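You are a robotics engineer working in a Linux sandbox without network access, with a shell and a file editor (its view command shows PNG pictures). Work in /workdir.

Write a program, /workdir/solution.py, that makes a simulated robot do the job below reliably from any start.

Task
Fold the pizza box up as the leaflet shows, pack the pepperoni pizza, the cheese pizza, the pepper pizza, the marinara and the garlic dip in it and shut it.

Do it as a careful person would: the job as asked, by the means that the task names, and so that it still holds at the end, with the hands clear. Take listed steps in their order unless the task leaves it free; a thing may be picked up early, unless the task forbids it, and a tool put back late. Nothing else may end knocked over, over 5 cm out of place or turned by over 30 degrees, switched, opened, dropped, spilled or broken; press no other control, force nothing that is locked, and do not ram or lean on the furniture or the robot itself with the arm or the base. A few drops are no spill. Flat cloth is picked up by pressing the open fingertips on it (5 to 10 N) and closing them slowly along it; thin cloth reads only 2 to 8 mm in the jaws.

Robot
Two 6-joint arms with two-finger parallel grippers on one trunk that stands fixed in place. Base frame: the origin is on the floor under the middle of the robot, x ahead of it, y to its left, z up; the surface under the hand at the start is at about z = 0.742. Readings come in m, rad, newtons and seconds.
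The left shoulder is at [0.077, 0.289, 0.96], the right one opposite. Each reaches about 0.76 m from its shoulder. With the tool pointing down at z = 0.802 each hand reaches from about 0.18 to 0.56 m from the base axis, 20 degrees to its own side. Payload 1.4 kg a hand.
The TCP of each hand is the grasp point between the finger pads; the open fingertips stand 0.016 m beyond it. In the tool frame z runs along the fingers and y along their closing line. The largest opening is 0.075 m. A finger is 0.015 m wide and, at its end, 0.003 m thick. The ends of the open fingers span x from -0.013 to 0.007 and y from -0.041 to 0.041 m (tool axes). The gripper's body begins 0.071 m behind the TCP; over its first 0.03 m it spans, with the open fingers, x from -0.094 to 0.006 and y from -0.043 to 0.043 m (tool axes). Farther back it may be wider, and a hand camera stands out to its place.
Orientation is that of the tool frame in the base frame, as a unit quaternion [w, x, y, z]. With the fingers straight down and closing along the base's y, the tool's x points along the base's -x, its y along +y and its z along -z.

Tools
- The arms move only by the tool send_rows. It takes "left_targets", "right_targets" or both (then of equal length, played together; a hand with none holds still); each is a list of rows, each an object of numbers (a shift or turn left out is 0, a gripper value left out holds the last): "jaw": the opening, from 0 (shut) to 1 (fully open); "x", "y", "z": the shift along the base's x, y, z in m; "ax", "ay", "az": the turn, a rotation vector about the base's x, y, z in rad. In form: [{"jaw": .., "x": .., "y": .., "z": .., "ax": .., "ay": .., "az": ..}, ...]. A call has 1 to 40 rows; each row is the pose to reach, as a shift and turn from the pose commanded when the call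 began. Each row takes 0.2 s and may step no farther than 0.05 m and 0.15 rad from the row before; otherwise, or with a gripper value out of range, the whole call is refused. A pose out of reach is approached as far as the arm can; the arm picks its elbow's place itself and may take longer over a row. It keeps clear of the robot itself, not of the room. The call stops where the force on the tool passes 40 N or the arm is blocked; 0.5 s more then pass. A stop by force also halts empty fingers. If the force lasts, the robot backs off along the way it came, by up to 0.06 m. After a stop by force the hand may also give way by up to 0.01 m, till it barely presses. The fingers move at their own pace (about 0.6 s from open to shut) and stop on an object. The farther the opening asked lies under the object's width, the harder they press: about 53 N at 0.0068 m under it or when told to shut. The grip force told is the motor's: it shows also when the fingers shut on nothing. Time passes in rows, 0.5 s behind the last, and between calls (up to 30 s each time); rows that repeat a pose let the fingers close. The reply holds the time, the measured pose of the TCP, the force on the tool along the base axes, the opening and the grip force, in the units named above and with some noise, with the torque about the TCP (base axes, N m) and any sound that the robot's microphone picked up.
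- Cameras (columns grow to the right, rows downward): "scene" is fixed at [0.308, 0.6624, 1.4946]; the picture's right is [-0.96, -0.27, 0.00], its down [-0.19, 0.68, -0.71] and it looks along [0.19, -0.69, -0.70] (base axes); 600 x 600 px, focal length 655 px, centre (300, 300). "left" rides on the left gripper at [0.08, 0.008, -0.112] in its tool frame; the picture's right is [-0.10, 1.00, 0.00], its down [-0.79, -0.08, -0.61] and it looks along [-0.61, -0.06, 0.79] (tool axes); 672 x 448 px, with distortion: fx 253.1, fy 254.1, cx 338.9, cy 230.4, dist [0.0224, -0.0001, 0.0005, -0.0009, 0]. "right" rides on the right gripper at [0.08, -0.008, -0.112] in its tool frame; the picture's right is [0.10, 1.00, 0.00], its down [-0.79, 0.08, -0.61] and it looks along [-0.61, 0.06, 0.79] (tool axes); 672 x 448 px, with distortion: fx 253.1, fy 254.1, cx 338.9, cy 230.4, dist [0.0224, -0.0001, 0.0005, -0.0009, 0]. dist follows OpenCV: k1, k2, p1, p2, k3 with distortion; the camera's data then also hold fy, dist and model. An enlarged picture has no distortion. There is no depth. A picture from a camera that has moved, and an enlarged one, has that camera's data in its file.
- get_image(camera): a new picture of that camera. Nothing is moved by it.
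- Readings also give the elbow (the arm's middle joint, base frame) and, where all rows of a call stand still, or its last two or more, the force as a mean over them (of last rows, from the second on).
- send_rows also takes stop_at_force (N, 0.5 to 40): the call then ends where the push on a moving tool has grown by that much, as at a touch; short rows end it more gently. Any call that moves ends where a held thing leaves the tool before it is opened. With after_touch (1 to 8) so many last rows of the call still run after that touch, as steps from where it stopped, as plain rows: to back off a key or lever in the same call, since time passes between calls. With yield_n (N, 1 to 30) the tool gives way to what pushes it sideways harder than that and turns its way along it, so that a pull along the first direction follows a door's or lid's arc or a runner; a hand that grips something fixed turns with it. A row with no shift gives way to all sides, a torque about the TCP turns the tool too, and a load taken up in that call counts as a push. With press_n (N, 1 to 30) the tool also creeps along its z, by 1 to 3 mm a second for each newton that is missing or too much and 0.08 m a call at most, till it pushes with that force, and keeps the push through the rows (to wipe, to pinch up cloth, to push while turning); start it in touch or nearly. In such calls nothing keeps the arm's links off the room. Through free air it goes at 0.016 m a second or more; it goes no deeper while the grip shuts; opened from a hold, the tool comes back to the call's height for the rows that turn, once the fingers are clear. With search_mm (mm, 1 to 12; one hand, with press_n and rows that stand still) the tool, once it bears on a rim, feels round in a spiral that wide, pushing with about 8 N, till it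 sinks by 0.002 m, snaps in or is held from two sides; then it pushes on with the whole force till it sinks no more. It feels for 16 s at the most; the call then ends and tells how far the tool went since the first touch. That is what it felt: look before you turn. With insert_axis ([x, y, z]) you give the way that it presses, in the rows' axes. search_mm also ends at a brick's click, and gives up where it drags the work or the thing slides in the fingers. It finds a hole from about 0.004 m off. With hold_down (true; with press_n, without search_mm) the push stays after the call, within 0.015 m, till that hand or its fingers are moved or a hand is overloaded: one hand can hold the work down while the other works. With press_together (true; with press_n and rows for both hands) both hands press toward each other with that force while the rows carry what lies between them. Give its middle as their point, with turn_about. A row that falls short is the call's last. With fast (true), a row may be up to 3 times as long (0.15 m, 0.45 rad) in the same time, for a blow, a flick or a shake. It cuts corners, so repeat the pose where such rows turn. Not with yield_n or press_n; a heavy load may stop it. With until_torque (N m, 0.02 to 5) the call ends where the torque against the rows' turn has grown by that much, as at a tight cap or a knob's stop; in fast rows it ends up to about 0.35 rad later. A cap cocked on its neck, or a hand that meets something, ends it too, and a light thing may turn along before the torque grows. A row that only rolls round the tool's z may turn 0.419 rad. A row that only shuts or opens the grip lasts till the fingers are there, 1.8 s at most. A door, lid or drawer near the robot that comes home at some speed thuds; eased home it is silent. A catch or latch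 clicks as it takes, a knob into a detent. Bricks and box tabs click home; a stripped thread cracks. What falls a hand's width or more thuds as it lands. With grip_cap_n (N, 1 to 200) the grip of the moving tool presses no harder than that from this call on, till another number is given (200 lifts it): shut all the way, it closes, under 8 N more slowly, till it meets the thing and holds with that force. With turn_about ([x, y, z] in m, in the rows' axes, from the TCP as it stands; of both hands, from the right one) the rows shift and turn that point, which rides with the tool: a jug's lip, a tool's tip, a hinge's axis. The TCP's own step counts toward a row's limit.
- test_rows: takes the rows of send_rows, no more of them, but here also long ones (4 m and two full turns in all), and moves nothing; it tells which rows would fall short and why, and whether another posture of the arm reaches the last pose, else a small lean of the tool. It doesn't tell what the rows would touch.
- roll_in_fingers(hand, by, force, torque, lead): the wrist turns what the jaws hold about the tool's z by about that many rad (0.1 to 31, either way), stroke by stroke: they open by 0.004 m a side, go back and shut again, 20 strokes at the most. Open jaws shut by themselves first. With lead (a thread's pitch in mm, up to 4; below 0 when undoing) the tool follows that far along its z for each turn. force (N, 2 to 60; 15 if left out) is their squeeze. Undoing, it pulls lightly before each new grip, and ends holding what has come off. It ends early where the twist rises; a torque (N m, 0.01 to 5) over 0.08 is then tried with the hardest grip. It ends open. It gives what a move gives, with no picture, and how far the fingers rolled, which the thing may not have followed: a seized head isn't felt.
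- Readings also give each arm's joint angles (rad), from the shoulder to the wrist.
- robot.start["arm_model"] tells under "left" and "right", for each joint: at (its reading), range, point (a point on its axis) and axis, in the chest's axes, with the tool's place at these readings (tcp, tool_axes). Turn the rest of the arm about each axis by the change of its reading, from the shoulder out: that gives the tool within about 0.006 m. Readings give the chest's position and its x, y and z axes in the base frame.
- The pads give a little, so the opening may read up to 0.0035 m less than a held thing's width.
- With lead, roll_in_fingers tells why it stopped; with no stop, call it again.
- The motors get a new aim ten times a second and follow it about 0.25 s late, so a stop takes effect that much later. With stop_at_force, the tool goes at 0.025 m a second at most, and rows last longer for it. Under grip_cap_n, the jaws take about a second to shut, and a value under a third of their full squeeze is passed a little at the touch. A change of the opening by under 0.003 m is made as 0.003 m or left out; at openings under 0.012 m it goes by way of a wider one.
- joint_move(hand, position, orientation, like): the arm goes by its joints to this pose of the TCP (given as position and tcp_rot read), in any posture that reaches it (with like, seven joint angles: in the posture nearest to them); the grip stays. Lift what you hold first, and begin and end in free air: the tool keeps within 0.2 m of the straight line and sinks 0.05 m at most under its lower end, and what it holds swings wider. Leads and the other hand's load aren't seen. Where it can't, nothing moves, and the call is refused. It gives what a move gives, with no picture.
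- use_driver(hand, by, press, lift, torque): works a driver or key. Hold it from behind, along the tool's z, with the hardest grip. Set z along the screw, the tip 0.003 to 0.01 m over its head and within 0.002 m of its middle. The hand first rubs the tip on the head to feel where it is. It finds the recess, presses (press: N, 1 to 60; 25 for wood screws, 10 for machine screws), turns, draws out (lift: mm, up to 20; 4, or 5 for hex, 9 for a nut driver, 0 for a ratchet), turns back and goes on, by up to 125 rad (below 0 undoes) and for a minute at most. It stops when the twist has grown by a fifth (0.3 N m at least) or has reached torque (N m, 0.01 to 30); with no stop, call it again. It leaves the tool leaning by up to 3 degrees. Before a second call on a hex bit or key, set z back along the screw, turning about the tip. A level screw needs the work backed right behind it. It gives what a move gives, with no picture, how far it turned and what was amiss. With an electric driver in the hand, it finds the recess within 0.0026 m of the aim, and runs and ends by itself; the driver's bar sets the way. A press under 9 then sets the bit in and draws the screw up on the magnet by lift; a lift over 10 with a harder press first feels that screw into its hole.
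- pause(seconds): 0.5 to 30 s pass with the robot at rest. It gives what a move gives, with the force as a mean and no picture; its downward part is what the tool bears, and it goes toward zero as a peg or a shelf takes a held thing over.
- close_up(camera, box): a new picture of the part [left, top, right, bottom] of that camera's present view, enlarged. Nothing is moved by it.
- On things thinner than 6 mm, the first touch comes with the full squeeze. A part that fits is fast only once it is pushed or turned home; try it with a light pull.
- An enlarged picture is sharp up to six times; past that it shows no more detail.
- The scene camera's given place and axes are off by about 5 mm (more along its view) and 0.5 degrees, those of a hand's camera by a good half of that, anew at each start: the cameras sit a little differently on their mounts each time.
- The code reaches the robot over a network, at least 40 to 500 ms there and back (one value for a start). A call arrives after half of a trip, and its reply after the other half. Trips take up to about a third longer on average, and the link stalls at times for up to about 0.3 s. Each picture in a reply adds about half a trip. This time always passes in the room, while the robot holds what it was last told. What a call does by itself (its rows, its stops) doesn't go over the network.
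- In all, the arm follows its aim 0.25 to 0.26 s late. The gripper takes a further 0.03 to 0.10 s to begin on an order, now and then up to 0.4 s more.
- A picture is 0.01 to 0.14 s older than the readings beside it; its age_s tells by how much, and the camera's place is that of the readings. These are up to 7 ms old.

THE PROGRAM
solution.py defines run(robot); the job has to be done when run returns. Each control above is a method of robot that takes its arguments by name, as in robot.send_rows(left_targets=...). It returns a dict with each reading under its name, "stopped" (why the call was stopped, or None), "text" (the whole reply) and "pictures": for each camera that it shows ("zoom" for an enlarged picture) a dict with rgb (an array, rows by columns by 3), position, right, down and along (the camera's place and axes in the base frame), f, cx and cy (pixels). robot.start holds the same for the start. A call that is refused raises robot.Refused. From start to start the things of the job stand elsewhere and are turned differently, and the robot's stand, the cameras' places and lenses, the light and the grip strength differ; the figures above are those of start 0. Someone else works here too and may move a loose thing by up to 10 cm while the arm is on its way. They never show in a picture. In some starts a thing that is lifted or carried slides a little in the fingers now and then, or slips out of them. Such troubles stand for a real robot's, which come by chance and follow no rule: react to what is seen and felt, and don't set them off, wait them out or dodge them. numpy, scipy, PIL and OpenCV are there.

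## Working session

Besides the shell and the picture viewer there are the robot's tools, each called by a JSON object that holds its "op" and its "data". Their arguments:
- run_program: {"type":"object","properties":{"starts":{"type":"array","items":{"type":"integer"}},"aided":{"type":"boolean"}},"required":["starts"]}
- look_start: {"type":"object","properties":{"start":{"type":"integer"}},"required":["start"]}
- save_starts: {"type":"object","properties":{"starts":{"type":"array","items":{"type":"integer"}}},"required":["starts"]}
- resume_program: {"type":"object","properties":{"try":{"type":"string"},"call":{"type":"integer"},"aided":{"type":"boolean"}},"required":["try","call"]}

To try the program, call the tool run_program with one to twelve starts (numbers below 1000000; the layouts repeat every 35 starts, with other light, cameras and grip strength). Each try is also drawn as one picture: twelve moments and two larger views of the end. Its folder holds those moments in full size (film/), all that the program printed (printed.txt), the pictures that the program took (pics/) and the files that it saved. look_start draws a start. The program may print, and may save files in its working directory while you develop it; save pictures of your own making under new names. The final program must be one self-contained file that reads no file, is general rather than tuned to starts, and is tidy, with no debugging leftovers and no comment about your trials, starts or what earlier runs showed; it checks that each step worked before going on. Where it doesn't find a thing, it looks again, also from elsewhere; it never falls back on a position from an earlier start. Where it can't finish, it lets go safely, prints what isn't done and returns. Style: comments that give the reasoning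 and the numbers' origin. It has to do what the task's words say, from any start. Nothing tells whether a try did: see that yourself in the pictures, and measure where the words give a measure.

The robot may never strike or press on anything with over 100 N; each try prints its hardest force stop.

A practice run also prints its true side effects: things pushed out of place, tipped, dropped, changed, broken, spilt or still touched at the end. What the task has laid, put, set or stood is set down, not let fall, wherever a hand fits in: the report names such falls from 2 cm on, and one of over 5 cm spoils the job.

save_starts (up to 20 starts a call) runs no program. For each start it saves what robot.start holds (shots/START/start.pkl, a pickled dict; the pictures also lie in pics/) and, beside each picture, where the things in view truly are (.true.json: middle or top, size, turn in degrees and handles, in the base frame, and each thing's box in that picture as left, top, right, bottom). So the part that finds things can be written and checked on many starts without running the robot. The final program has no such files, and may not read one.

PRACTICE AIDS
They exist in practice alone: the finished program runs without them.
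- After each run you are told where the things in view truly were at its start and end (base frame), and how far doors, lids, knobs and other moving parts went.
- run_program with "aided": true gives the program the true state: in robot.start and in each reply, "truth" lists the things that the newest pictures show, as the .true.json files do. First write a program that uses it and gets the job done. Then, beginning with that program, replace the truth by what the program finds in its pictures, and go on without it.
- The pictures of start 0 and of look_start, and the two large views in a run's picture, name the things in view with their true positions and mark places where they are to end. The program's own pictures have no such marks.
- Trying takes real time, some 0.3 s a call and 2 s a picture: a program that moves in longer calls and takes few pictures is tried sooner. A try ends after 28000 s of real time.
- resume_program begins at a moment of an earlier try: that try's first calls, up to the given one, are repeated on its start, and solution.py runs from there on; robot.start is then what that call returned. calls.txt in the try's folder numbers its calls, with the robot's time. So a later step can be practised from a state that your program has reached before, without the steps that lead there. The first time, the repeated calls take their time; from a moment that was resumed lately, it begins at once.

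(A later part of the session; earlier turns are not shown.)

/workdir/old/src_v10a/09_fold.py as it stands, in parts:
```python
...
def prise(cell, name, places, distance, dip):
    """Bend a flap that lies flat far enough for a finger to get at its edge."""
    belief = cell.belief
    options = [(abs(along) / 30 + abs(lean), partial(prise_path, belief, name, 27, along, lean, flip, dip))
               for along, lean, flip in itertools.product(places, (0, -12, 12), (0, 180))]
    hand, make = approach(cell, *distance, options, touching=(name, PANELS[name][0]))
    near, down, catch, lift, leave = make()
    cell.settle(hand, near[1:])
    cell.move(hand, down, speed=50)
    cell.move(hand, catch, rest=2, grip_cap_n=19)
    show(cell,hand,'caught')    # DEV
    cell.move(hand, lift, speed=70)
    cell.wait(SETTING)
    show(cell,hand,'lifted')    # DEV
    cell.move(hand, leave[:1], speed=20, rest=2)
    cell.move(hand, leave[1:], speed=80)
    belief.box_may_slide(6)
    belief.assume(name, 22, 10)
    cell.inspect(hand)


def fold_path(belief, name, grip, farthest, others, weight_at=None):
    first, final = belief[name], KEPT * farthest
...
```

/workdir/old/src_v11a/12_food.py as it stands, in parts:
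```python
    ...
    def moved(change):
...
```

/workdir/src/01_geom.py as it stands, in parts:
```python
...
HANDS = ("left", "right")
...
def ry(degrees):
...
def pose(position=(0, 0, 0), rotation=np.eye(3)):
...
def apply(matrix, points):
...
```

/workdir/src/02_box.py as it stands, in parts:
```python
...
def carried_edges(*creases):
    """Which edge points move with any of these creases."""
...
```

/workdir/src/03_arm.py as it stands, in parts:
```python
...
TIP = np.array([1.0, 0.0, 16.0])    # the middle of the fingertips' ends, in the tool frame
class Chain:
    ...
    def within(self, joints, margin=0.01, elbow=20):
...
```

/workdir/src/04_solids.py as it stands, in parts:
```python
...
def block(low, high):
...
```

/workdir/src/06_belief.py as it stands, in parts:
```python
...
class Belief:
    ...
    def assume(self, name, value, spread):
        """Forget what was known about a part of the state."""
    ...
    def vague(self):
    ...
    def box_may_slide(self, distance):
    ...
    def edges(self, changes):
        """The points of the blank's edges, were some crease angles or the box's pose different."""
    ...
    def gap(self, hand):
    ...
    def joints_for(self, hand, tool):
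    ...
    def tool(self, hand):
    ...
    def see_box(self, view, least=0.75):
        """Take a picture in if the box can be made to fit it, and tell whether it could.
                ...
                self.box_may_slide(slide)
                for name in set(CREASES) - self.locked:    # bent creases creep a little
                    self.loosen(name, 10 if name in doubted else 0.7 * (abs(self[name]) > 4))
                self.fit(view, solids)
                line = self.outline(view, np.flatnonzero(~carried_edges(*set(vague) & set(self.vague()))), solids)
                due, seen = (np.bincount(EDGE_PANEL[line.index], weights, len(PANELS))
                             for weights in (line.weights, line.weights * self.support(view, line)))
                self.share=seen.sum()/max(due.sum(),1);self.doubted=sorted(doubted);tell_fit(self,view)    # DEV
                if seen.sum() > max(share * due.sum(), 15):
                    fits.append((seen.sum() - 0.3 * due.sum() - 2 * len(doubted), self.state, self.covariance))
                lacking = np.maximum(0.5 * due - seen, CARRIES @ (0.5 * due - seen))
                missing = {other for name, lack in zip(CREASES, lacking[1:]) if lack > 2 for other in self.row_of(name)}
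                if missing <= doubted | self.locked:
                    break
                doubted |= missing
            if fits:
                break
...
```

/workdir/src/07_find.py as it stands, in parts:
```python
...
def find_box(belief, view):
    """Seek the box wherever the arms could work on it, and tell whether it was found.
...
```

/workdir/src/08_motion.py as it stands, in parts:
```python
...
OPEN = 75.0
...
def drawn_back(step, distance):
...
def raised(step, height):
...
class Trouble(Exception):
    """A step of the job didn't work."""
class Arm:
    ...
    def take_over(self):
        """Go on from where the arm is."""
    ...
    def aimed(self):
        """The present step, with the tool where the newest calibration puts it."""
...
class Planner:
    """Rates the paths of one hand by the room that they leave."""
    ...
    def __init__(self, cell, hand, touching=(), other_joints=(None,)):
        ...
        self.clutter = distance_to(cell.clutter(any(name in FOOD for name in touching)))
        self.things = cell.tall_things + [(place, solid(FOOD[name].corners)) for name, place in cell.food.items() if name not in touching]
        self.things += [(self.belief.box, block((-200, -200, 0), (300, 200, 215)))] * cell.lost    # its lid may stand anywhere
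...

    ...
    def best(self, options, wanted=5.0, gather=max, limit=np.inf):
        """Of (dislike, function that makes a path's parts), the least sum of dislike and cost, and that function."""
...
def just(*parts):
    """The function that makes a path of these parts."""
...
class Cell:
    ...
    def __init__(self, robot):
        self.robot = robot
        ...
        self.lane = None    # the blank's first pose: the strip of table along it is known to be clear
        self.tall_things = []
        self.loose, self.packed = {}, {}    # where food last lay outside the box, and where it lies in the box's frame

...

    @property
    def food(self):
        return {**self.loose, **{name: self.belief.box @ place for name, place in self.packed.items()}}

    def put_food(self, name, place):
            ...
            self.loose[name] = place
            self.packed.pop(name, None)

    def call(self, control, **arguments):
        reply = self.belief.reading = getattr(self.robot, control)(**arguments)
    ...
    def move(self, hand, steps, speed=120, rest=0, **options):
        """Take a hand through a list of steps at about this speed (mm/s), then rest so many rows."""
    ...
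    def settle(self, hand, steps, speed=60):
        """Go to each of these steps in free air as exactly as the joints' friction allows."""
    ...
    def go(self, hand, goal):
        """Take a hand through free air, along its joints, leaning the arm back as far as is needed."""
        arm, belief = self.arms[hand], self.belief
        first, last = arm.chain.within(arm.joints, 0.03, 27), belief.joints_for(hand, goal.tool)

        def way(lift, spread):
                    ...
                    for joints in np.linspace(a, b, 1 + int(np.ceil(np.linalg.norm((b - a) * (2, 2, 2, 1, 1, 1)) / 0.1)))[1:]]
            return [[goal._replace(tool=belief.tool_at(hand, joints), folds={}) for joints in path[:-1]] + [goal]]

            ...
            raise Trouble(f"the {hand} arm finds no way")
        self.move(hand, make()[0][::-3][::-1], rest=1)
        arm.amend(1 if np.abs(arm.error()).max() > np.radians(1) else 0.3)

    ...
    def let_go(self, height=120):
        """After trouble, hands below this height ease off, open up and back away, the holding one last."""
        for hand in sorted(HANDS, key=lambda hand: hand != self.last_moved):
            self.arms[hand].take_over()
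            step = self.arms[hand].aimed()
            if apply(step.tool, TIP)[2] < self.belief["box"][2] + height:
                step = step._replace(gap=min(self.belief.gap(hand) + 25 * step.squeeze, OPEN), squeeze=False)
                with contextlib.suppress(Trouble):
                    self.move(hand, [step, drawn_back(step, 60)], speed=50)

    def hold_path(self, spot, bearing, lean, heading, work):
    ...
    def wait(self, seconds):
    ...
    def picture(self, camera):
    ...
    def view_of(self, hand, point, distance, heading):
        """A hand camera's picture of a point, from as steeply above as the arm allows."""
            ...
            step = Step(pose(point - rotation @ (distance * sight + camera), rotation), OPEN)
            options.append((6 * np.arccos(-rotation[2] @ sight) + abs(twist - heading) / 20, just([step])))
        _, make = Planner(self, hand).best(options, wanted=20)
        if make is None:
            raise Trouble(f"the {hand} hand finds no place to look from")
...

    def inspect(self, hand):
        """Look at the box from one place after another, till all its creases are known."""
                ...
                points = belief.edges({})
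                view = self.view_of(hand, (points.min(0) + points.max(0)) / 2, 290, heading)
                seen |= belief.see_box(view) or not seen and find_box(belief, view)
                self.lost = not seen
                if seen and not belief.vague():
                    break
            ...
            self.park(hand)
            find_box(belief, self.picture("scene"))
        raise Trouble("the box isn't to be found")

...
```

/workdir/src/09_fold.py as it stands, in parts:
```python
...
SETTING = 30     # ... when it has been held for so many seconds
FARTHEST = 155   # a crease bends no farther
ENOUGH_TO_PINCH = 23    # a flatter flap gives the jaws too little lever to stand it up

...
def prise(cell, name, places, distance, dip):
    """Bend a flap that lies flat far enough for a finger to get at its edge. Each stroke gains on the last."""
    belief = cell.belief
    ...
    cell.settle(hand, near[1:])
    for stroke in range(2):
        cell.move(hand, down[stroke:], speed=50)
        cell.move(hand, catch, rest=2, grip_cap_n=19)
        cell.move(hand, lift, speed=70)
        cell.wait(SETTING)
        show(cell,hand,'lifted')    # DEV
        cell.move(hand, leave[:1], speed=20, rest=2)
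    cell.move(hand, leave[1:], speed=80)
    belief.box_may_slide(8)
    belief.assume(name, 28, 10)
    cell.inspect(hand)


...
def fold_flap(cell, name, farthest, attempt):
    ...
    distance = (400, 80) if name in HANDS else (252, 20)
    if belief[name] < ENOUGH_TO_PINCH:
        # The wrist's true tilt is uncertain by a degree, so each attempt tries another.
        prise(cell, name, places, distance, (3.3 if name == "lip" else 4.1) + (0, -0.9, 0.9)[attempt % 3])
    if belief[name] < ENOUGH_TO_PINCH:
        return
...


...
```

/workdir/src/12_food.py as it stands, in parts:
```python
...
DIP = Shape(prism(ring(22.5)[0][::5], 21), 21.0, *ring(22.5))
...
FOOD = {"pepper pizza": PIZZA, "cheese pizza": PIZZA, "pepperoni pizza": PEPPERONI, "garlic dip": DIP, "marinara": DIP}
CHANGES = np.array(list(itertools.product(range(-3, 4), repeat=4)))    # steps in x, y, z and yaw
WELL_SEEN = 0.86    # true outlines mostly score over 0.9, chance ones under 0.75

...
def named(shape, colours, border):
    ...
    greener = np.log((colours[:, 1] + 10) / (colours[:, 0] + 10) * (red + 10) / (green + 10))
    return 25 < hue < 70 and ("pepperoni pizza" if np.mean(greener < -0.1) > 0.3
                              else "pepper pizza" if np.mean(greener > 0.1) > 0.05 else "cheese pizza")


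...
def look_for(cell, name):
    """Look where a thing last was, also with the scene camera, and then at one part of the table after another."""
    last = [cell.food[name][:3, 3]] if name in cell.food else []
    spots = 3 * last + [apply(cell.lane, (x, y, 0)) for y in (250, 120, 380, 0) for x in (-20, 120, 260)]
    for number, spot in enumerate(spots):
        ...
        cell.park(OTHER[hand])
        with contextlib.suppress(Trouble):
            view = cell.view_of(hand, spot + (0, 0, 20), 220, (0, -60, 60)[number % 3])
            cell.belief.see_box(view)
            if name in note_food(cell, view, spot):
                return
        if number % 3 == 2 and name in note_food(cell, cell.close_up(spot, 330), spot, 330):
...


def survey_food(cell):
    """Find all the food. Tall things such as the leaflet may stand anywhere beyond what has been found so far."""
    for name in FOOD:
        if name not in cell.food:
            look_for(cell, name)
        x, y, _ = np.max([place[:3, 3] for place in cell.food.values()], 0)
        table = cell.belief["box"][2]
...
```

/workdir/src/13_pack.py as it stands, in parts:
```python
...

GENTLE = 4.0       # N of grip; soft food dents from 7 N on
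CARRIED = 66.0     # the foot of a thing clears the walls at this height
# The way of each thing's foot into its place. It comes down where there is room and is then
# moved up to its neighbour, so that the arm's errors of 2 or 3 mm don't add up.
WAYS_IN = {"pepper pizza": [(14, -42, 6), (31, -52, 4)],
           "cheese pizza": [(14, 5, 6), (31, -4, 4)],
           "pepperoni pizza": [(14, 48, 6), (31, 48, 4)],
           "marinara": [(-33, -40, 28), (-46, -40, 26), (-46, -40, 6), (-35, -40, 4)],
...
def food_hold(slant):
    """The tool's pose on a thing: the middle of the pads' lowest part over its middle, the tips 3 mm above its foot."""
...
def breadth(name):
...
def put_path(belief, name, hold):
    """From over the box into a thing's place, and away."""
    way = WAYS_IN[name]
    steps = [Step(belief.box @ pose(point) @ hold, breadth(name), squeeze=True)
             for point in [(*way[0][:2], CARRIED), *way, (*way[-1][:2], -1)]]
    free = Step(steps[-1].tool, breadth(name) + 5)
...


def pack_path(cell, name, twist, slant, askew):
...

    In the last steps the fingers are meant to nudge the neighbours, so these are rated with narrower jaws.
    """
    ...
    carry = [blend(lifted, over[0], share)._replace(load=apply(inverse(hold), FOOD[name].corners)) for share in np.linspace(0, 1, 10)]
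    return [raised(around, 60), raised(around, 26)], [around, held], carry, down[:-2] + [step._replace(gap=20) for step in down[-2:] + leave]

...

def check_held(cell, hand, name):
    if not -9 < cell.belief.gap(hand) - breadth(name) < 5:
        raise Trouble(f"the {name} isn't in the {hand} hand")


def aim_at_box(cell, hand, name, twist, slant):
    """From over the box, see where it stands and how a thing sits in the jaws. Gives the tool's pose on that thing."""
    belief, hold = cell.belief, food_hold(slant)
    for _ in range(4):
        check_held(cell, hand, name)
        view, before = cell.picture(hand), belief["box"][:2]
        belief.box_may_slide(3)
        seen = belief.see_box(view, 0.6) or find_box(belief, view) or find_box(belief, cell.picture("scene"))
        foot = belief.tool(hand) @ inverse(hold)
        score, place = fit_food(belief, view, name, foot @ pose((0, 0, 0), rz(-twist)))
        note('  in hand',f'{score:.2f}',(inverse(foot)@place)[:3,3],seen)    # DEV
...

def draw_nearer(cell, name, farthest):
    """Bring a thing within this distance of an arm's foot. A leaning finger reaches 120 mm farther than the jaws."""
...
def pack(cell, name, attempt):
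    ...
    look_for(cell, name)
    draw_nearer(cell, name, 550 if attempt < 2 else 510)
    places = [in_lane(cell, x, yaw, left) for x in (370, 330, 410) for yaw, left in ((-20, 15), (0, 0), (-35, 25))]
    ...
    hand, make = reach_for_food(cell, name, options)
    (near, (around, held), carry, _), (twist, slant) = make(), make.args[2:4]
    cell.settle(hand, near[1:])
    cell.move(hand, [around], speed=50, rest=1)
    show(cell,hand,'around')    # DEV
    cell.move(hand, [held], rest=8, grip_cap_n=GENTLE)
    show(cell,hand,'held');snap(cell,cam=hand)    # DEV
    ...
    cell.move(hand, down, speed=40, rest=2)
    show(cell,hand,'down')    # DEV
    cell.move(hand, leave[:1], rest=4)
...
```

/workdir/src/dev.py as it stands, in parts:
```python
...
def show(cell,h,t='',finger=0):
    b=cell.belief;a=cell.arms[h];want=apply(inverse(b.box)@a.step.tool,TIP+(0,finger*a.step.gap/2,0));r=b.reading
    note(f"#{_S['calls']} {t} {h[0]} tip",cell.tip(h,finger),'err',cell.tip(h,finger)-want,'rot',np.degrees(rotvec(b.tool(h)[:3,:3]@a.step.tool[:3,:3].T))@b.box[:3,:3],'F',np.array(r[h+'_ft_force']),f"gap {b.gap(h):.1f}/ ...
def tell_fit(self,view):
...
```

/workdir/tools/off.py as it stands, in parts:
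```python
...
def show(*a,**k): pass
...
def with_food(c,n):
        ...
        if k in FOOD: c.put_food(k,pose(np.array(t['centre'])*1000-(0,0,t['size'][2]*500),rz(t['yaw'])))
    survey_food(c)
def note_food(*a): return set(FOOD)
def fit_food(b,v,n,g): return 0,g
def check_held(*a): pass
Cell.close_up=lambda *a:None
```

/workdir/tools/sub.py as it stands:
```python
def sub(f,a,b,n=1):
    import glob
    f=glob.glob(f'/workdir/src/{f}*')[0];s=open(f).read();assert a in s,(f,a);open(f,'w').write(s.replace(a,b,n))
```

```bash
cd /workdir; cat > /tmp/e.py <<'E'
exec(open('/workdir/tools/sub.py').read())
# --- vision
sub('06','''                if seen.sum() > max(share * due.sum(), 15):
''','''                sunk = self["box"][2] - self.edges({})[~carried_edges(*self.vague()), 2].min()
                if seen.sum() > max(max(share, 0.72 * bool(doubted)) * due.sum(), 15) and sunk < 12:
''')
# --- motion
sub('08','''        self.tall_things = []
''','''        self.farthest = None    # the greatest x and y at which food has been seen
''')
sub('08','''    @property
    def food(self):''','''    def tall_things(self):
        """The leaflet may stand right behind the food, leaning back, and other things to the left of it."""
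        if self.farthest is None:
            return []
        corner = pose((*self.farthest, self.belief["box"][2]))
        return [(corner @ pose((55, 0, 0), ry(20)), block((0, -150, -20), (300, 400, 350))),
                *((corner, block((-600, left, -20), (100, 500, height))) for left, height in ((55, 38), (145, 75)))]

    @property
    def food(self):''')
sub('08','cell.tall_things + [','cell.tall_things() + [')
sub('08','''            self.packed.pop(name, None)
''','''            self.packed.pop(name, None)
            self.farthest = place[:2, 3] if self.farthest is None else np.maximum(self.farthest, place[:2, 3] - 4)
''')
sub('08','''        first, last = arm.chain.within(arm.joints, 0.03, 27), belief.joints_for(hand, goal.tool)
''','''        first, last = (arm.chain.within(joints, 0.03, 27) for joints in (arm.joints, belief.joints_for(hand, goal.tool)))
''')
sub('08','''folds={}) for joints in path[:-1]] + [goal]]''','''folds={}) for joints in [first, *path]]]''')
sub('08','''        self.move(hand, make()[0][::-3][::-1], rest=1)
''','''        self.move(hand, make()[0][-4:0:-3][::-1] + [goal], rest=1)
''')
sub('08','''        """After trouble, hands below this height ease off, open up and back away, the holding one last."""
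        for hand in sorted(HANDS, key=lambda hand: hand != self.last_moved):
            self.arms[hand].take_over()
            step = self.arms[hand].aimed()
            if apply(step.tool, TIP)[2] < self.belief["box"][2] + height:
                step = step._replace(gap=min(self.belief.gap(hand) + 25 * step.squeeze, OPEN), squeeze=False)
                with contextlib.suppress(Trouble):
                    self.move(hand, [step, drawn_back(step, 60)], speed=50)
''','''        """After trouble, hands below this height ease off, open up, back away and rise over the walls, the holding one last."""
        for hand in sorted(HANDS, key=lambda hand: hand != self.last_moved):
            self.arms[hand].take_over()
            step, table = self.arms[hand].aimed(), self.belief["box"][2]
            if apply(step.tool, TIP)[2] < table + height:
                step = step._replace(gap=min(self.belief.gap(hand) + 25 * step.squeeze, OPEN), squeeze=False)
                back = drawn_back(step, 60)
                with contextlib.suppress(Trouble):
                    self.move(hand, [step, back], speed=50)
                    self.move(hand, [raised(back, max(table + 80 - apply(back.tool, TIP)[2], 0))], speed=50)
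''')
sub('08','''            options.append((6 * np.arccos(-rotation[2] @ sight) + abs(twist - heading) / 20, just([step])))
        _, make = Planner(self, hand).best(options, wanted=20)
''','''            slant = np.degrees(np.arccos(-rotation[2] @ sight))
            if slant < 58:
                options.append((slant / 9.5 + abs(twist - heading) / 20, just([step])))
        _, make = Planner(self, hand).best(options, wanted=20, limit=300)
''')
sub('08','''                view = self.view_of(hand, (points.min(0) + points.max(0)) / 2, 290, heading)
                seen |= belief.see_box(view) or not seen and find_box(belief, view)
                self.lost = not seen
''','''                with contextlib.suppress(Trouble):
                    view = self.view_of(hand, (points.min(0) + points.max(0)) / 2, 290, heading)
                    seen |= belief.see_box(view) or not seen and find_box(belief, view)
                self.lost = not seen
''')
sub('08','''            find_box(belief, self.picture("scene"))
        raise''','''            self.lost = not find_box(belief, self.picture("scene"))
        raise''')
# --- prise
sub('09','ENOUGH_TO_PINCH = 23 ','ENOUGH_TO_PINCH = 25 ')
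sub('09','''    """Bend a flap that lies flat far enough for a finger to get at its edge. Each stroke gains on the last."""''','''    """Bend a flap that lies too flat to be pinched. It gains about 18 degrees each time."""''')
sub('09','''    for stroke in range(2):
        cell.move(hand, down[stroke:], speed=50)
        cell.move(hand, catch, rest=2, grip_cap_n=19)
        cell.move(hand, lift, speed=70)
        cell.wait(SETTING)
        show(cell,hand,'lifted')    # DEV
        cell.move(hand, leave[:1], speed=20, rest=2)
    cell.move(hand, leave[1:], speed=80)
    belief.box_may_slide(8)
    belief.assume(name, 28, 10)
    cell.inspect(hand)
''','''    cell.move(hand, down, speed=50)
    cell.move(hand, catch, rest=2, grip_cap_n=19)
    cell.move(hand, lift, speed=70)
    cell.wait(SETTING)
    show(cell,hand,'lifted')    # DEV
    cell.move(hand, leave[:1], speed=20, rest=2)
    cell.move(hand, leave[1:], speed=80, rest=1)
    belief.box_may_slide(5)
    belief.assume(name, belief[name] + 18, 10)
    # This view is along the crease. From over the box's middle, two angles can look alike.
    belief.see_box(cell.picture(hand))
    belief.box_may_slide(3)
    cell.inspect(hand)
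''')
sub('09','''    if belief[name] < ENOUGH_TO_PINCH:
        # The wrist's true tilt is uncertain by a degree, so each attempt tries another.
        prise(cell, name, places, distance, (3.3 if name == "lip" else 4.1) + (0, -0.9, 0.9)[attempt % 3])
''','''    for error in np.roll((0, -0.9, 0.9), -attempt):    # the wrist's true tilt is uncertain by a degree
        if belief[name] < ENOUGH_TO_PINCH:
            prise(cell, name, places, distance, (3.3 if name == "lip" else 4.1) + error)
''')
# --- food
sub('12','WELL_SEEN = 0.86 ','WELL_SEEN = 0.82 ')
sub('12','''    return 25 < hue < 70 and ("pepperoni pizza" if np.mean(greener < -0.1) > 0.3
                              else "pepper pizza" if np.mean(greener > 0.1) > 0.05 else "cheese pizza")
''','''    if not 25 < hue < 70:
        return None
    if np.quantile(np.abs(greener[2:] - greener[:-2]), 0.9) < 0.045:
        return "cheese pizza"
    return "pepper pizza" if np.quantile(greener, 0.95) > 0.14 else "pepperoni pizza" if np.quantile(greener, 0.3) < -0.06 else None
''')
sub('12','''    """Look where a thing last was, also with the scene camera, and then at one part of the table after another."""
    last = [cell.food[name][:3, 3]] if name in cell.food else []
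    spots = 3 * last + [apply''','''    """Look where a thing last was or else behind the other food, also with the scene camera, and then all over the table."""
    first = sorted((place[:3, 3] + (40, 0, 0) for place in cell.loose.values()), key=lambda point: point[0])[-1:]
    spots = 3 * ([cell.food[name][:3, 3]] if name in cell.food else first)
    spots += [apply''')
s=open('/workdir/src/12_food.py').read();s=s[:s.index('\n\ndef survey_food')];open('/workdir/src/12_food.py','w').write(s)
sub('14','''    survey_food(cell)
''','''    for name in FOOD:
        if name not in cell.food:
            look_for(cell, name)
''')
# --- pack
sub('13','''GENTLE = 4.0       # N of grip; soft food dents from 7 N on
''','''# Soft food dents from 7 N on. A pizza gives a millimetre for each newton, so the jaws are set by
# position; the cap on their force serves for the dips, which hardly give.
GENTLE = 4.5
''')
sub('13','''[(14, -42, 6), (31, -52, 4)]''','''[(14, -42, 6), (31, -54, 4)]''')
sub('13','''[(14, 5, 6), (31, -4, 4)]''','''[(14, 5, 6), (31, -7, 4)]''')
sub('13','''[(14, 48, 6), (31, 48, 4)]''','''[(14, 51, 6), (31, 49, 4)]''')
sub('13','''@ hold, breadth(name), squeeze=True)
             for''','''@ hold, breadth(name) - GENTLE)
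             for''')
sub('13','''@ hold, breadth(name), squeeze=True)
    around''','''@ hold, breadth(name) - GENTLE)
    around''')
sub('13','''carry, down[:-2] + [step._replace(gap=20) for step in down[-2:] + leave]''','''carry, [step._replace(gap=20) for step in down + leave]''')
sub('13','''    In the last steps the fingers are meant to nudge the neighbours, so these are rated with narrower jaws.''','''    In the box the fingers are meant to nudge the neighbours, so those steps are rated with narrower jaws.''')
s=open('/workdir/src/13_pack.py').read()
a,b=s.index('def check_held'),s.index('def draw_nearer')
s=s[:a]+'''def holds(cell, hand, name):
    return cell.belief.reading[hand + "_finger_force"] > 1 and abs(cell.belief.gap(hand) - breadth(name)) < 7


def check_held(cell, hand, name):
    if not holds(cell, hand, name):
        raise Trouble(f"the {name} isn't in the {hand} hand")


def aim_at_box(cell, hand, name, hold):
    """From over the box, see where it stands, and follow it if it has been moved."""
    belief = cell.belief
    for _ in range(4):
        check_held(cell, hand, name)
        view, before = cell.picture(hand), belief["box"][:2]
        belief.box_may_slide(3)
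        seen = belief.see_box(view, 0.6) or find_box(belief, view) or find_box(belief, cell.picture("scene"))
        if seen and np.linalg.norm(belief["box"][:2] - before) < 8:
            return
        cell.move(hand, [raised(put_path(belief, name, hold)[0][0], 0 if seen else 50)])
    raise Trouble("the box isn't to be found")


'''+s[b:]
a,b=s.index("    check_held(cell, hand, name)\n    cell.move(hand, carry"),s.index("    show(cell,hand,'down')")
s=s[:a]+'''    try:
        check_held(cell, hand, name)
        cell.move(hand, carry, speed=80, rest=1)
        aim_at_box(cell, hand, name, hold)
        over, down, leave = put_path(belief, name, hold)
        cell.settle(hand, over)
        check_held(cell, hand, name)
        cell.move(hand, down, speed=40, rest=2)
    except Trouble:
        now = cell.arms[hand].aimed()
        if holds(cell, hand, name):    # take it back
            cell.move(hand, [raised(now, carry[0].tool[2, 3] - now.tool[2, 3]), carry[0], held], speed=80, rest=1)
        cell.move(hand, [cell.arms[hand].aimed()._replace(gap=max(around.gap, belief.gap(hand) + 4))], rest=3)
        raise
'''+s[b:]
open('/workdir/src/13_pack.py','w').write(s)
sub('13','''    (near, (around, held), carry, _), (twist, slant) = make(), make.args[2:4]
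''','''    near, (around, held), carry, _ = make()
    twist, hold = make.args[2], food_hold(make.args[3])
''')
sub('13','grip_cap_n=GENTLE)','grip_cap_n=GENTLE if FOOD[name] is DIP else 6)')
sub('13','550 if attempt < 2 else 510','510 if attempt else 550')
sub('dev','''{r[h+'_finger_force']:.0f}''','''{r[h+'_finger_force']:.1f}''')
E
python3 /tmp/e.py && sed -i 's/^    survey_food(c)$//; s/^def check_held(\*a): pass/def check_held(*a): pass\ndef holds(*a): return True/' tools/off.py && ./mk && cat tools/all.py && (time python3 tools/all.py 0 5 7 12)
```

```text
import os;os.environ['OPENBLAS_NUM_THREADS']='1'
# all.py first last layouts... : the jobs offline, with ideal results
import sys,time
exec(open('/workdir/tools/off.py').read());VERB=False
_mv=Cell.move
def _move(s,h,steps,*a,**k):
    _mv(s,h,steps,*a,**k)
    if steps[-1].push[2]<-22 and steps[-1].gap==0: s.clicks+=2
    if steps[-1].squeeze and 'inner' in steps[-1].folds: s.belief.reading[h+'_finger_gap']=.009
Cell.move=_move
_rf=Cell.reach_for
def _rf2(s,*a,**k):
    global VERB
    c,h,m,hold=s.choose(*a,**k)
    if c>float(os.environ.get('C',999)): print('  ',h,m and brief(m.args[1:4]),s.belief['box'][[0,1,5]].round(),end='');VERB=True;s.choose(*a,**k);VERB=False
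    return _rf(s,*a,**k)
if 'C' in os.environ: Cell.reach_for=_rf2
for n in map(int,sys.argv[1:]):
    out=[];t=time.time()
    def note(*a):
        if a[0]=='chose': out.append(f"{a[3].split('_')[0]}:{a[1][0]}{float(a[2]):.0f}"+(a[4][a[4].rindex('('):].split()[0]+')' if 'slide' in a[3] else ''))
        elif a[0][:3]=='JOB': out.append('='+a[0].split()[-1]+' |')
        else: out.append(' '.join(brief(x) for x in a))
    c=fake(n);c.belief.covariance*=.01;p=c.belief['box'][[0,1,5]].round()
    try:
        with_food(c,n)
        for j in jobs(c):
            insist(c,j)
    except Trouble as e: out.append(f'FAIL {e}')
    'C' in os.environ or print(n,p,' '.join(out),f'{time.time()-t:.0f}s',flush=True)
0 [ 313. -191.   -6.] prise:r0 prise:r0 fold:r0 =93 | slide:r0(400) prise:r12 prise:r10 fold:r12 =93 | fold:l28 =38 | fold:l3 =85 | fold:r20 =56 | fold:r6 =85 | fold:r9 =76 | fold:r12 =93 | fold:r29 =46 | fold:r8 =88 | tip:r4 slide:r0(420) fold:l14 double:l3 roll:l7 ridge 4 (-70 20 0) =1 | slide:r0(252) prise:r0 prise:r0 fold:r7 =93 | prise:r2 prise:r1 fold:r15 =89 | prise:r0 prise:r0 fold:r2 =67 | slide:r0(340) tip:r4 raise:r16 =48 | pack:r0 =4 | slide:r1(373) pack:l2 =4 | rake:l5 pack:r1 =4 | pack:r1 =7 | pack:r1 =7 | slide:r1(350) shut 10 left ((1 49) (-1 0 33) (1 12 -75 22)) =179 | 55s
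5 [ 381. -106.   13.] prise:r0 prise:r0 fold:r0 =93 | prise:r12 prise:r10 fold:r12 =93 | fold:r4 =83 | fold:r18 =56 | fold:r1 =85 | fold:r14 =76 | fold:r13 =93 | fold:l3 =91 | slide:l0(430) tip:l2 fold:r4 double:r1 roll:l6 ridge 4 (-70 20 0) =1 | slide:r0(252) prise:r0 prise:r0 fold:r8 =93 | prise:r2 prise:r1 fold:r15 =89 | prise:r3 prise:r1 fold:r4 =67 | slide:r0(340) tip:r4 raise:l2 =48 | slide:l1(367) pack:l1 =4 | pack:l3 =4 | rake:l4 pack:l0 =4 | pack:l1 =6 | pack:l1 =6 | slide:l1(350) shut 13 left ((1 49) (-1 0 33) (1 12 15 33)) =179 | 43s
7 [ 356. -136.  -15.] prise:r0 prise:r0 fold:r0 =93 | prise:r12 prise:r10 slide:r0(400) fold:r21 =89 | fold:l23 =47 | fold:l3 =85 | fold:r24 =47 | fold:r4 =85 | fold:r4 =86 | fold:r32 =38 | fold:r7 =88 | tip:r0 fold:l10 double:l3 roll:l7 ridge 2 (-70 10 0) =1 | slide:r0(252) prise:r0 prise:r0 fold:r7 =93 | prise:r2 prise:r1 fold:r17 =89 | prise:r0 prise:r0 fold:r3 =67 | slide:r0(340) tip:r12 raise:r9 =48 | pack:l8 =4 | rake:l3 pack:l1 =4 | rake:l5 pack:l0 =4 | slide:r1(376) pack:l2 =6 | pack:l1 =6 | slide:r1(350) shut 9 left ((1 49) (-1 0 33) (1 12 15 22)) =179 | 64s
12 [350. -38.  -7.] prise:l0 prise:l0 fold:r0 =93 | prise:r12 prise:r10 fold:l5 =93 | slide:r0(400) fold:l23 =47 | fold:l1 =85 | fold:r27 =38 | fold:r2 =85 | fold:r3 =86 | fold:l11 =76 | fold:r10 =93 | tip:r2 fold:l6 double:r1 roll:l3 ridge 3 (-55 20 0) =1 | slide:l0(252) prise:l14 prise:l14 fold:r17 =89 | prise:r2 prise:r1 fold:l30 =89 | prise:r14 prise:r14 fold:r6 =67 | slide:l0(370) tip:r4 slide:l0(340) raise:l3 =48 | pack:l0 =4 | pack:l0 =4 | pack:l8 =4 | pack:l3 =6 | pack:l2 =7 | shut 18 right ((-1 49) (1 0 40) (-1 30 75 44)) =179 | 61s
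real	3m44.105s
user	3m42.791s
sys	0m0.181s
```

```bash
cd /workdir
cat exp.py
```

```text
@guarded
def run(robot): play(robot)
```

{"op": "run_program", "data": {"starts": [1,2,3,4,5,6,8,9,10,11,12,14], "aided": true}}

```text
start 1: the program ran to its end; ended at 2891 s after 847 calls; force stops 0; side effects: none; picture: runs/077_start1/film.png
truly, at the start (base frame, m): pizza box middle [0.388, -0.152, 0.734], turned -93.0 degrees; pepperoni pizza middle [0.556, 0.12, 0.75], turned -90.0 degrees; pizza box inside top [0.389, -0.152, 0.736], turned -93.0 degrees; cheese pizza middle [0.482, 0.121, 0.75], turned -88.0 degrees; pepper pizza middle [0.408, 0.122, 0.75], turned -91.0 degrees; marinara middle [0.337, 0.164, 0.751], turned -91.0 degrees; garlic dip middle [0.335, 0.084, 0.751], turned -91.0 degrees; pizza box front wall middle [0.287, -0.147, 0.734], turned to -0.0 degrees (shut 90.0, open 0.0); pizza box right side middle [0.382, -0.268, 0.734], turned to 0.0 degrees (shut 90.0, open 0.0); pizza box wall top middle [0.259, -0.146, 0.734], turned to -0.0 degrees (shut 90.0, open 0.0); pizza box right front ear middle [0.28, -0.263, 0.734], turned to -0.0 degrees (shut 90.0, open 0.0); pizza box inner wall middle [0.231, -0.144, 0.734], turned to 0.0 degrees (shut 90.0, open 0.0); pizza box back wall middle [0.489, -0.157, 0.734], turned to -0.0 degrees (shut 90.0, open 0.0); pizza box left side middle [0.394, -0.036, 0.734], turned to 0.0 degrees (shut 90.0, open 0.0); pizza box left front ear middle [0.291, -0.031, 0.734], turned to -0.0 degrees (shut 90.0, open 0.0); pizza box right back ear middle [0.483, -0.273, 0.734], turned to 0.0 degrees (shut 90.0, open 0.0)
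truly, at the end (base frame, m): pizza box middle [0.288, -0.072, 0.734], turned -73.0 degrees; pepperoni pizza middle [0.303, -0.018, 0.745], turned 17.0 degrees; pizza box inside top [0.29, -0.071, 0.736], turned -73.0 degrees; cheese pizza middle [0.31, -0.07, 0.745], turned 15.0 degrees; pepper pizza middle [0.331, -0.118, 0.745], turned -165.0 degrees; marinara middle [0.263, -0.123, 0.746], turned 12.0 degrees; garlic dip middle [0.242, -0.044, 0.746], turned 15.0 degrees; orange t-shirt middle [0.348, 0.368, 0.759], its own corners (two of the hem, then the upper outer ends) [[0.37, 0.313, 0.739], [0.324, 0.339, 0.735], [0.382, 0.377, 0.734], [0.202, 0.369, 0.74]], the middle of its top edge [0.31, 0.409, 0.735], 20% lying open; folded orange t-shirt middle [0.302, -0.412, 0.764], turned -94.0 degrees; folded orange t-shirt middle [0.301, -0.422, 0.743], turned -96.0 degrees; pizza box right side middle [0.315, -0.159, 0.759], turned to 91.6 degrees (shut 90.0, open 0.0); prize tray middle [0.529, -0.401, 0.748], turned -89.0 degrees; pizza box right lid wing middle [0.43, -0.121, 0.847], turned to 86.8 degrees (shut 90.0, open 0.0); crayons middle [0.545, 0.355, 0.743], turned -85.0 degrees; pizza box right back ear middle [0.378, -0.111, 0.758], turned to 88.2 degrees (shut 90.0, open 0.0); yo-yo middle [0.553, 0.25, 0.749], turned -91.0 degrees
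truly, parts that move: pizza box front wall turns from 90 (shut) to 0 (open) degrees: -0 at the start, -0.1 to 90.7 on the way, 89.4 at the end; pizza box right side turns from 90 (shut) to 0 (open) degrees: 0 at the start, 0 to 150.8 on the way, 91.6 at the end; pizza box wall top turns from 90 (shut) to 0 (open) degrees: -0 at the start, -0 to 86.9 on the way, 85 at the end; pizza box right front ear turns from 90 (shut) to 0 (open) degrees: -0 at the start, -39.2 to 139.5 on the way, 89.6 at the end; pizza box inner wall turns from 90 (shut) to 0 (open) degrees: 0 at the start, 0 to 154.9 on the way, 94.2 at the end; pizza box back wall turns from 90 (shut) to 0 (open) degrees: -0 at the start, -1.2 to 88.5 on the way, 47.6 at the end; pizza box left side turns from 90 (shut) to 0 (open) degrees: 0 at the start, 0 to 153.6 on the way, 89.7 at the end; pizza box left front ear turns from 90 (shut) to 0 (open) degrees: -0 at the start, -49.6 to 137.3 on the way, 89.6 at the end
Trouble when trying to fold the lid's front flap: stopped in row 9 (right hand): the arm was blocked (hand on something outside); the commanded pose is now the measured one
Trouble when trying to shut the lid: the lid is stuck

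start 2: the program ran to its end; ended at 2857 s after 872 calls; force stops 0; side effects: none; picture: runs/077_start2/film.png
truly, at the start (base frame, m): pizza box middle [0.453, -0.175, 0.735], turned -87.0 degrees; pepperoni pizza middle [0.572, 0.089, 0.751], turned -84.0 degrees; pizza box inside top [0.454, -0.175, 0.736], turned -87.0 degrees; cheese pizza middle [0.499, 0.082, 0.751], turned -83.0 degrees; pepper pizza middle [0.425, 0.076, 0.751], turned -86.0 degrees; marinara middle [0.35, 0.11, 0.752], turned -85.0 degrees; garlic dip middle [0.356, 0.031, 0.752], turned -85.0 degrees; pizza box inner wall middle [0.296, -0.182, 0.735], turned to 0.0 degrees (shut 90.0, open 0.0); pizza box wall top middle [0.323, -0.181, 0.735], turned to -0.0 degrees (shut 90.0, open 0.0); pizza box front wall middle [0.351, -0.179, 0.735], turned to -0.0 degrees (shut 90.0, open 0.0); pizza box left front ear middle [0.345, -0.064, 0.735], turned to -0.0 degrees (shut 90.0, open 0.0); wooden serving board middle [0.458, 0.079, 0.737], turned -85.0 degrees; orange t-shirt middle [0.357, 0.324, 0.76], its own corners (two of the hem, then the upper outer ends) [[0.386, 0.272, 0.739], [0.336, 0.292, 0.735], [0.389, 0.337, 0.735], [0.212, 0.306, 0.741]], the middle of its top edge [0.314, 0.359, 0.735], 20% lying open; pizza box right front ear middle [0.355, -0.295, 0.735], turned to -0.0 degrees (shut 90.0, open 0.0); pizza box left side middle [0.447, -0.059, 0.735], turned to 0.0 degrees (shut 90.0, open 0.0); pizza box right side middle [0.458, -0.291, 0.735], turned to 0.0 degrees (shut 90.0, open 0.0)
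truly, at the end (base frame, m): pizza box middle [0.358, -0.177, 0.735], turned -67.0 degrees; pizza box inside top [0.36, -0.176, 0.736], turned -67.0 degrees; pizza box lid middle [0.365, -0.174, 0.781], turned to 94.6 degrees (shut 90.0, open 0.0); pizza box left lid wing middle [0.328, -0.095, 0.762], turned to 90.7 degrees (shut 90.0, open 0.0); pizza box left side middle [0.322, -0.092, 0.76], turned to 89.6 degrees (shut 90.0, open 0.0); pizza box wall top middle [0.291, -0.206, 0.784], turned to 84.1 degrees (shut 90.0, open 0.0); pizza box left back ear middle [0.4, -0.088, 0.76], turned to 89.4 degrees (shut 90.0, open 0.0); pizza box lid flap middle [0.298, -0.202, 0.758], turned to 85.1 degrees (shut 90.0, open 0.0); pizza box back wall middle [0.429, -0.146, 0.76], turned to 87.6 degrees (shut 90.0, open 0.0); pizza box inner wall middle [0.294, -0.204, 0.761], turned to 95.0 degrees (shut 90.0, open 0.0); pizza box front wall middle [0.288, -0.207, 0.76], turned to 89.4 degrees (shut 90.0, open 0.0); folded orange t-shirt middle [0.417, -0.443, 0.765], turned -82.0 degrees; pizza box right lid wing middle [0.397, -0.255, 0.762], turned to 87.9 degrees (shut 90.0, open 0.0); pizza box right side middle [0.395, -0.261, 0.76], turned to 89.8 degrees (shut 90.0, open 0.0); folded orange t-shirt middle [0.416, -0.451, 0.744], turned -85.0 degrees; wooden serving board middle [0.458, 0.079, 0.737], turned -85.0 degrees
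truly, parts that move: pizza box inner wall turns from 90 (shut) to 0 (open) degrees: 0 at the start, 0 to 154.9 on the way, 95 at the end; pizza box wall top turns from 90 (shut) to 0 (open) degrees: -0 at the start, -0.3 to 86.1 on the way, 84.1 at the end; pizza box front wall turns from 90 (shut) to 0 (open) degrees: -0 at the start, -4.1 to 90.7 on the way, 89.4 at the end; pizza box left front ear turns from 90 (shut) to 0 (open) degrees: -0 at the start, -34.2 to 137.1 on the way, 89.6 at the end; pizza box right front ear turns from 90 (shut) to 0 (open) degrees: -0 at the start, -27.8 to 139.8 on the way, 89.6 at the end; pizza box left side turns from 90 (shut) to 0 (open) degrees: 0 at the start, 0 to 149.6 on the way, 89.6 at the end; pizza box right side turns from 90 (shut) to 0 (open) degrees: 0 at the start, 0 to 148.1 on the way, 89.8 at the end; pizza box left back ear turns from 90 (shut) to 0 (open) degrees: 0 at the start, -34.8 to 146.1 on the way, 89.4 at the end

start 3: the program ran to its end; ended at 2722 s after 816 calls; force stops 0; side effects: none; picture: runs/077_start3/film.png
truly, at the start (base frame, m): pizza box middle [0.332, -0.103, 0.75], turned -89.0 degrees; pepperoni pizza middle [0.594, 0.15, 0.766], turned -93.0 degrees; pizza box inside top [0.333, -0.103, 0.752], turned -89.0 degrees; cheese pizza middle [0.521, 0.155, 0.766], turned -91.0 degrees; pepper pizza middle [0.447, 0.16, 0.766], turned -94.0 degrees; marinara middle [0.378, 0.204, 0.767], turned -94.0 degrees; garlic dip middle [0.372, 0.125, 0.767], turned -94.0 degrees; pizza box front wall middle [0.23, -0.105, 0.75], turned to -0.0 degrees (shut 90.0, open 0.0); pizza box wall top middle [0.203, -0.105, 0.75], turned to -0.0 degrees (shut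 90.0, open 0.0); pizza box left front ear middle [0.227, 0.011, 0.75], turned to -0.0 degrees (shut 90.0, open 0.0); pizza box left side middle [0.33, 0.013, 0.75], turned to 0.0 degrees (shut 90.0, open 0.0); pizza box inner wall middle [0.175, -0.106, 0.75], turned to 0.0 degrees (shut 90.0, open 0.0); pizza box right front ear middle [0.231, -0.221, 0.75], turned to -0.0 degrees (shut 90.0, open 0.0); pizza box right side middle [0.334, -0.219, 0.75], turned to 0.0 degrees (shut 90.0, open 0.0); pizza box back wall middle [0.433, -0.101, 0.75], turned to -0.0 degrees (shut 90.0, open 0.0); pizza box left back ear middle [0.43, 0.015, 0.75], turned to 0.0 degrees (shut 90.0, open 0.0)
truly, at the end (base frame, m): pizza box middle [0.352, -0.098, 0.75], turned -77.0 degrees; pizza box inside top [0.353, -0.098, 0.752], turned -77.0 degrees; pizza box lid middle [0.359, -0.097, 0.799], turned to 93.1 degrees (shut 90.0, open 0.0); pizza box wall top middle [0.28, -0.114, 0.799], turned to 86.4 degrees (shut 90.0, open 0.0); folded orange t-shirt middle [0.316, -0.358, 0.78], turned -95.0 degrees; pizza box lid flap middle [0.288, -0.113, 0.778], turned to 86.6 degrees (shut 90.0, open 0.0); pizza box left lid wing middle [0.337, -0.013, 0.78], turned to 91.2 degrees (shut 90.0, open 0.0); pizza box inner wall middle [0.284, -0.114, 0.776], turned to 92.7 degrees (shut 90.0, open 0.0); folded orange t-shirt middle [0.316, -0.366, 0.759], turned -96.0 degrees; pizza box front wall middle [0.277, -0.115, 0.775], turned to 89.4 degrees (shut 90.0, open 0.0); pizza box left side middle [0.332, -0.009, 0.775], turned to 89.3 degrees (shut 90.0, open 0.0); pizza box back wall middle [0.428, -0.082, 0.775], turned to 87.5 degrees (shut 90.0, open 0.0); pizza box left back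 ear middle [0.41, -0.02, 0.775], turned to 89.4 degrees (shut 90.0, open 0.0); pizza box right lid wing middle [0.375, -0.183, 0.78], turned to 88.2 degrees (shut 90.0, open 0.0); pizza box right side middle [0.372, -0.188, 0.775], turned to 90.4 degrees (shut 90.0, open 0.0); prize tray middle [0.539, -0.363, 0.764], turned -94.0 degrees
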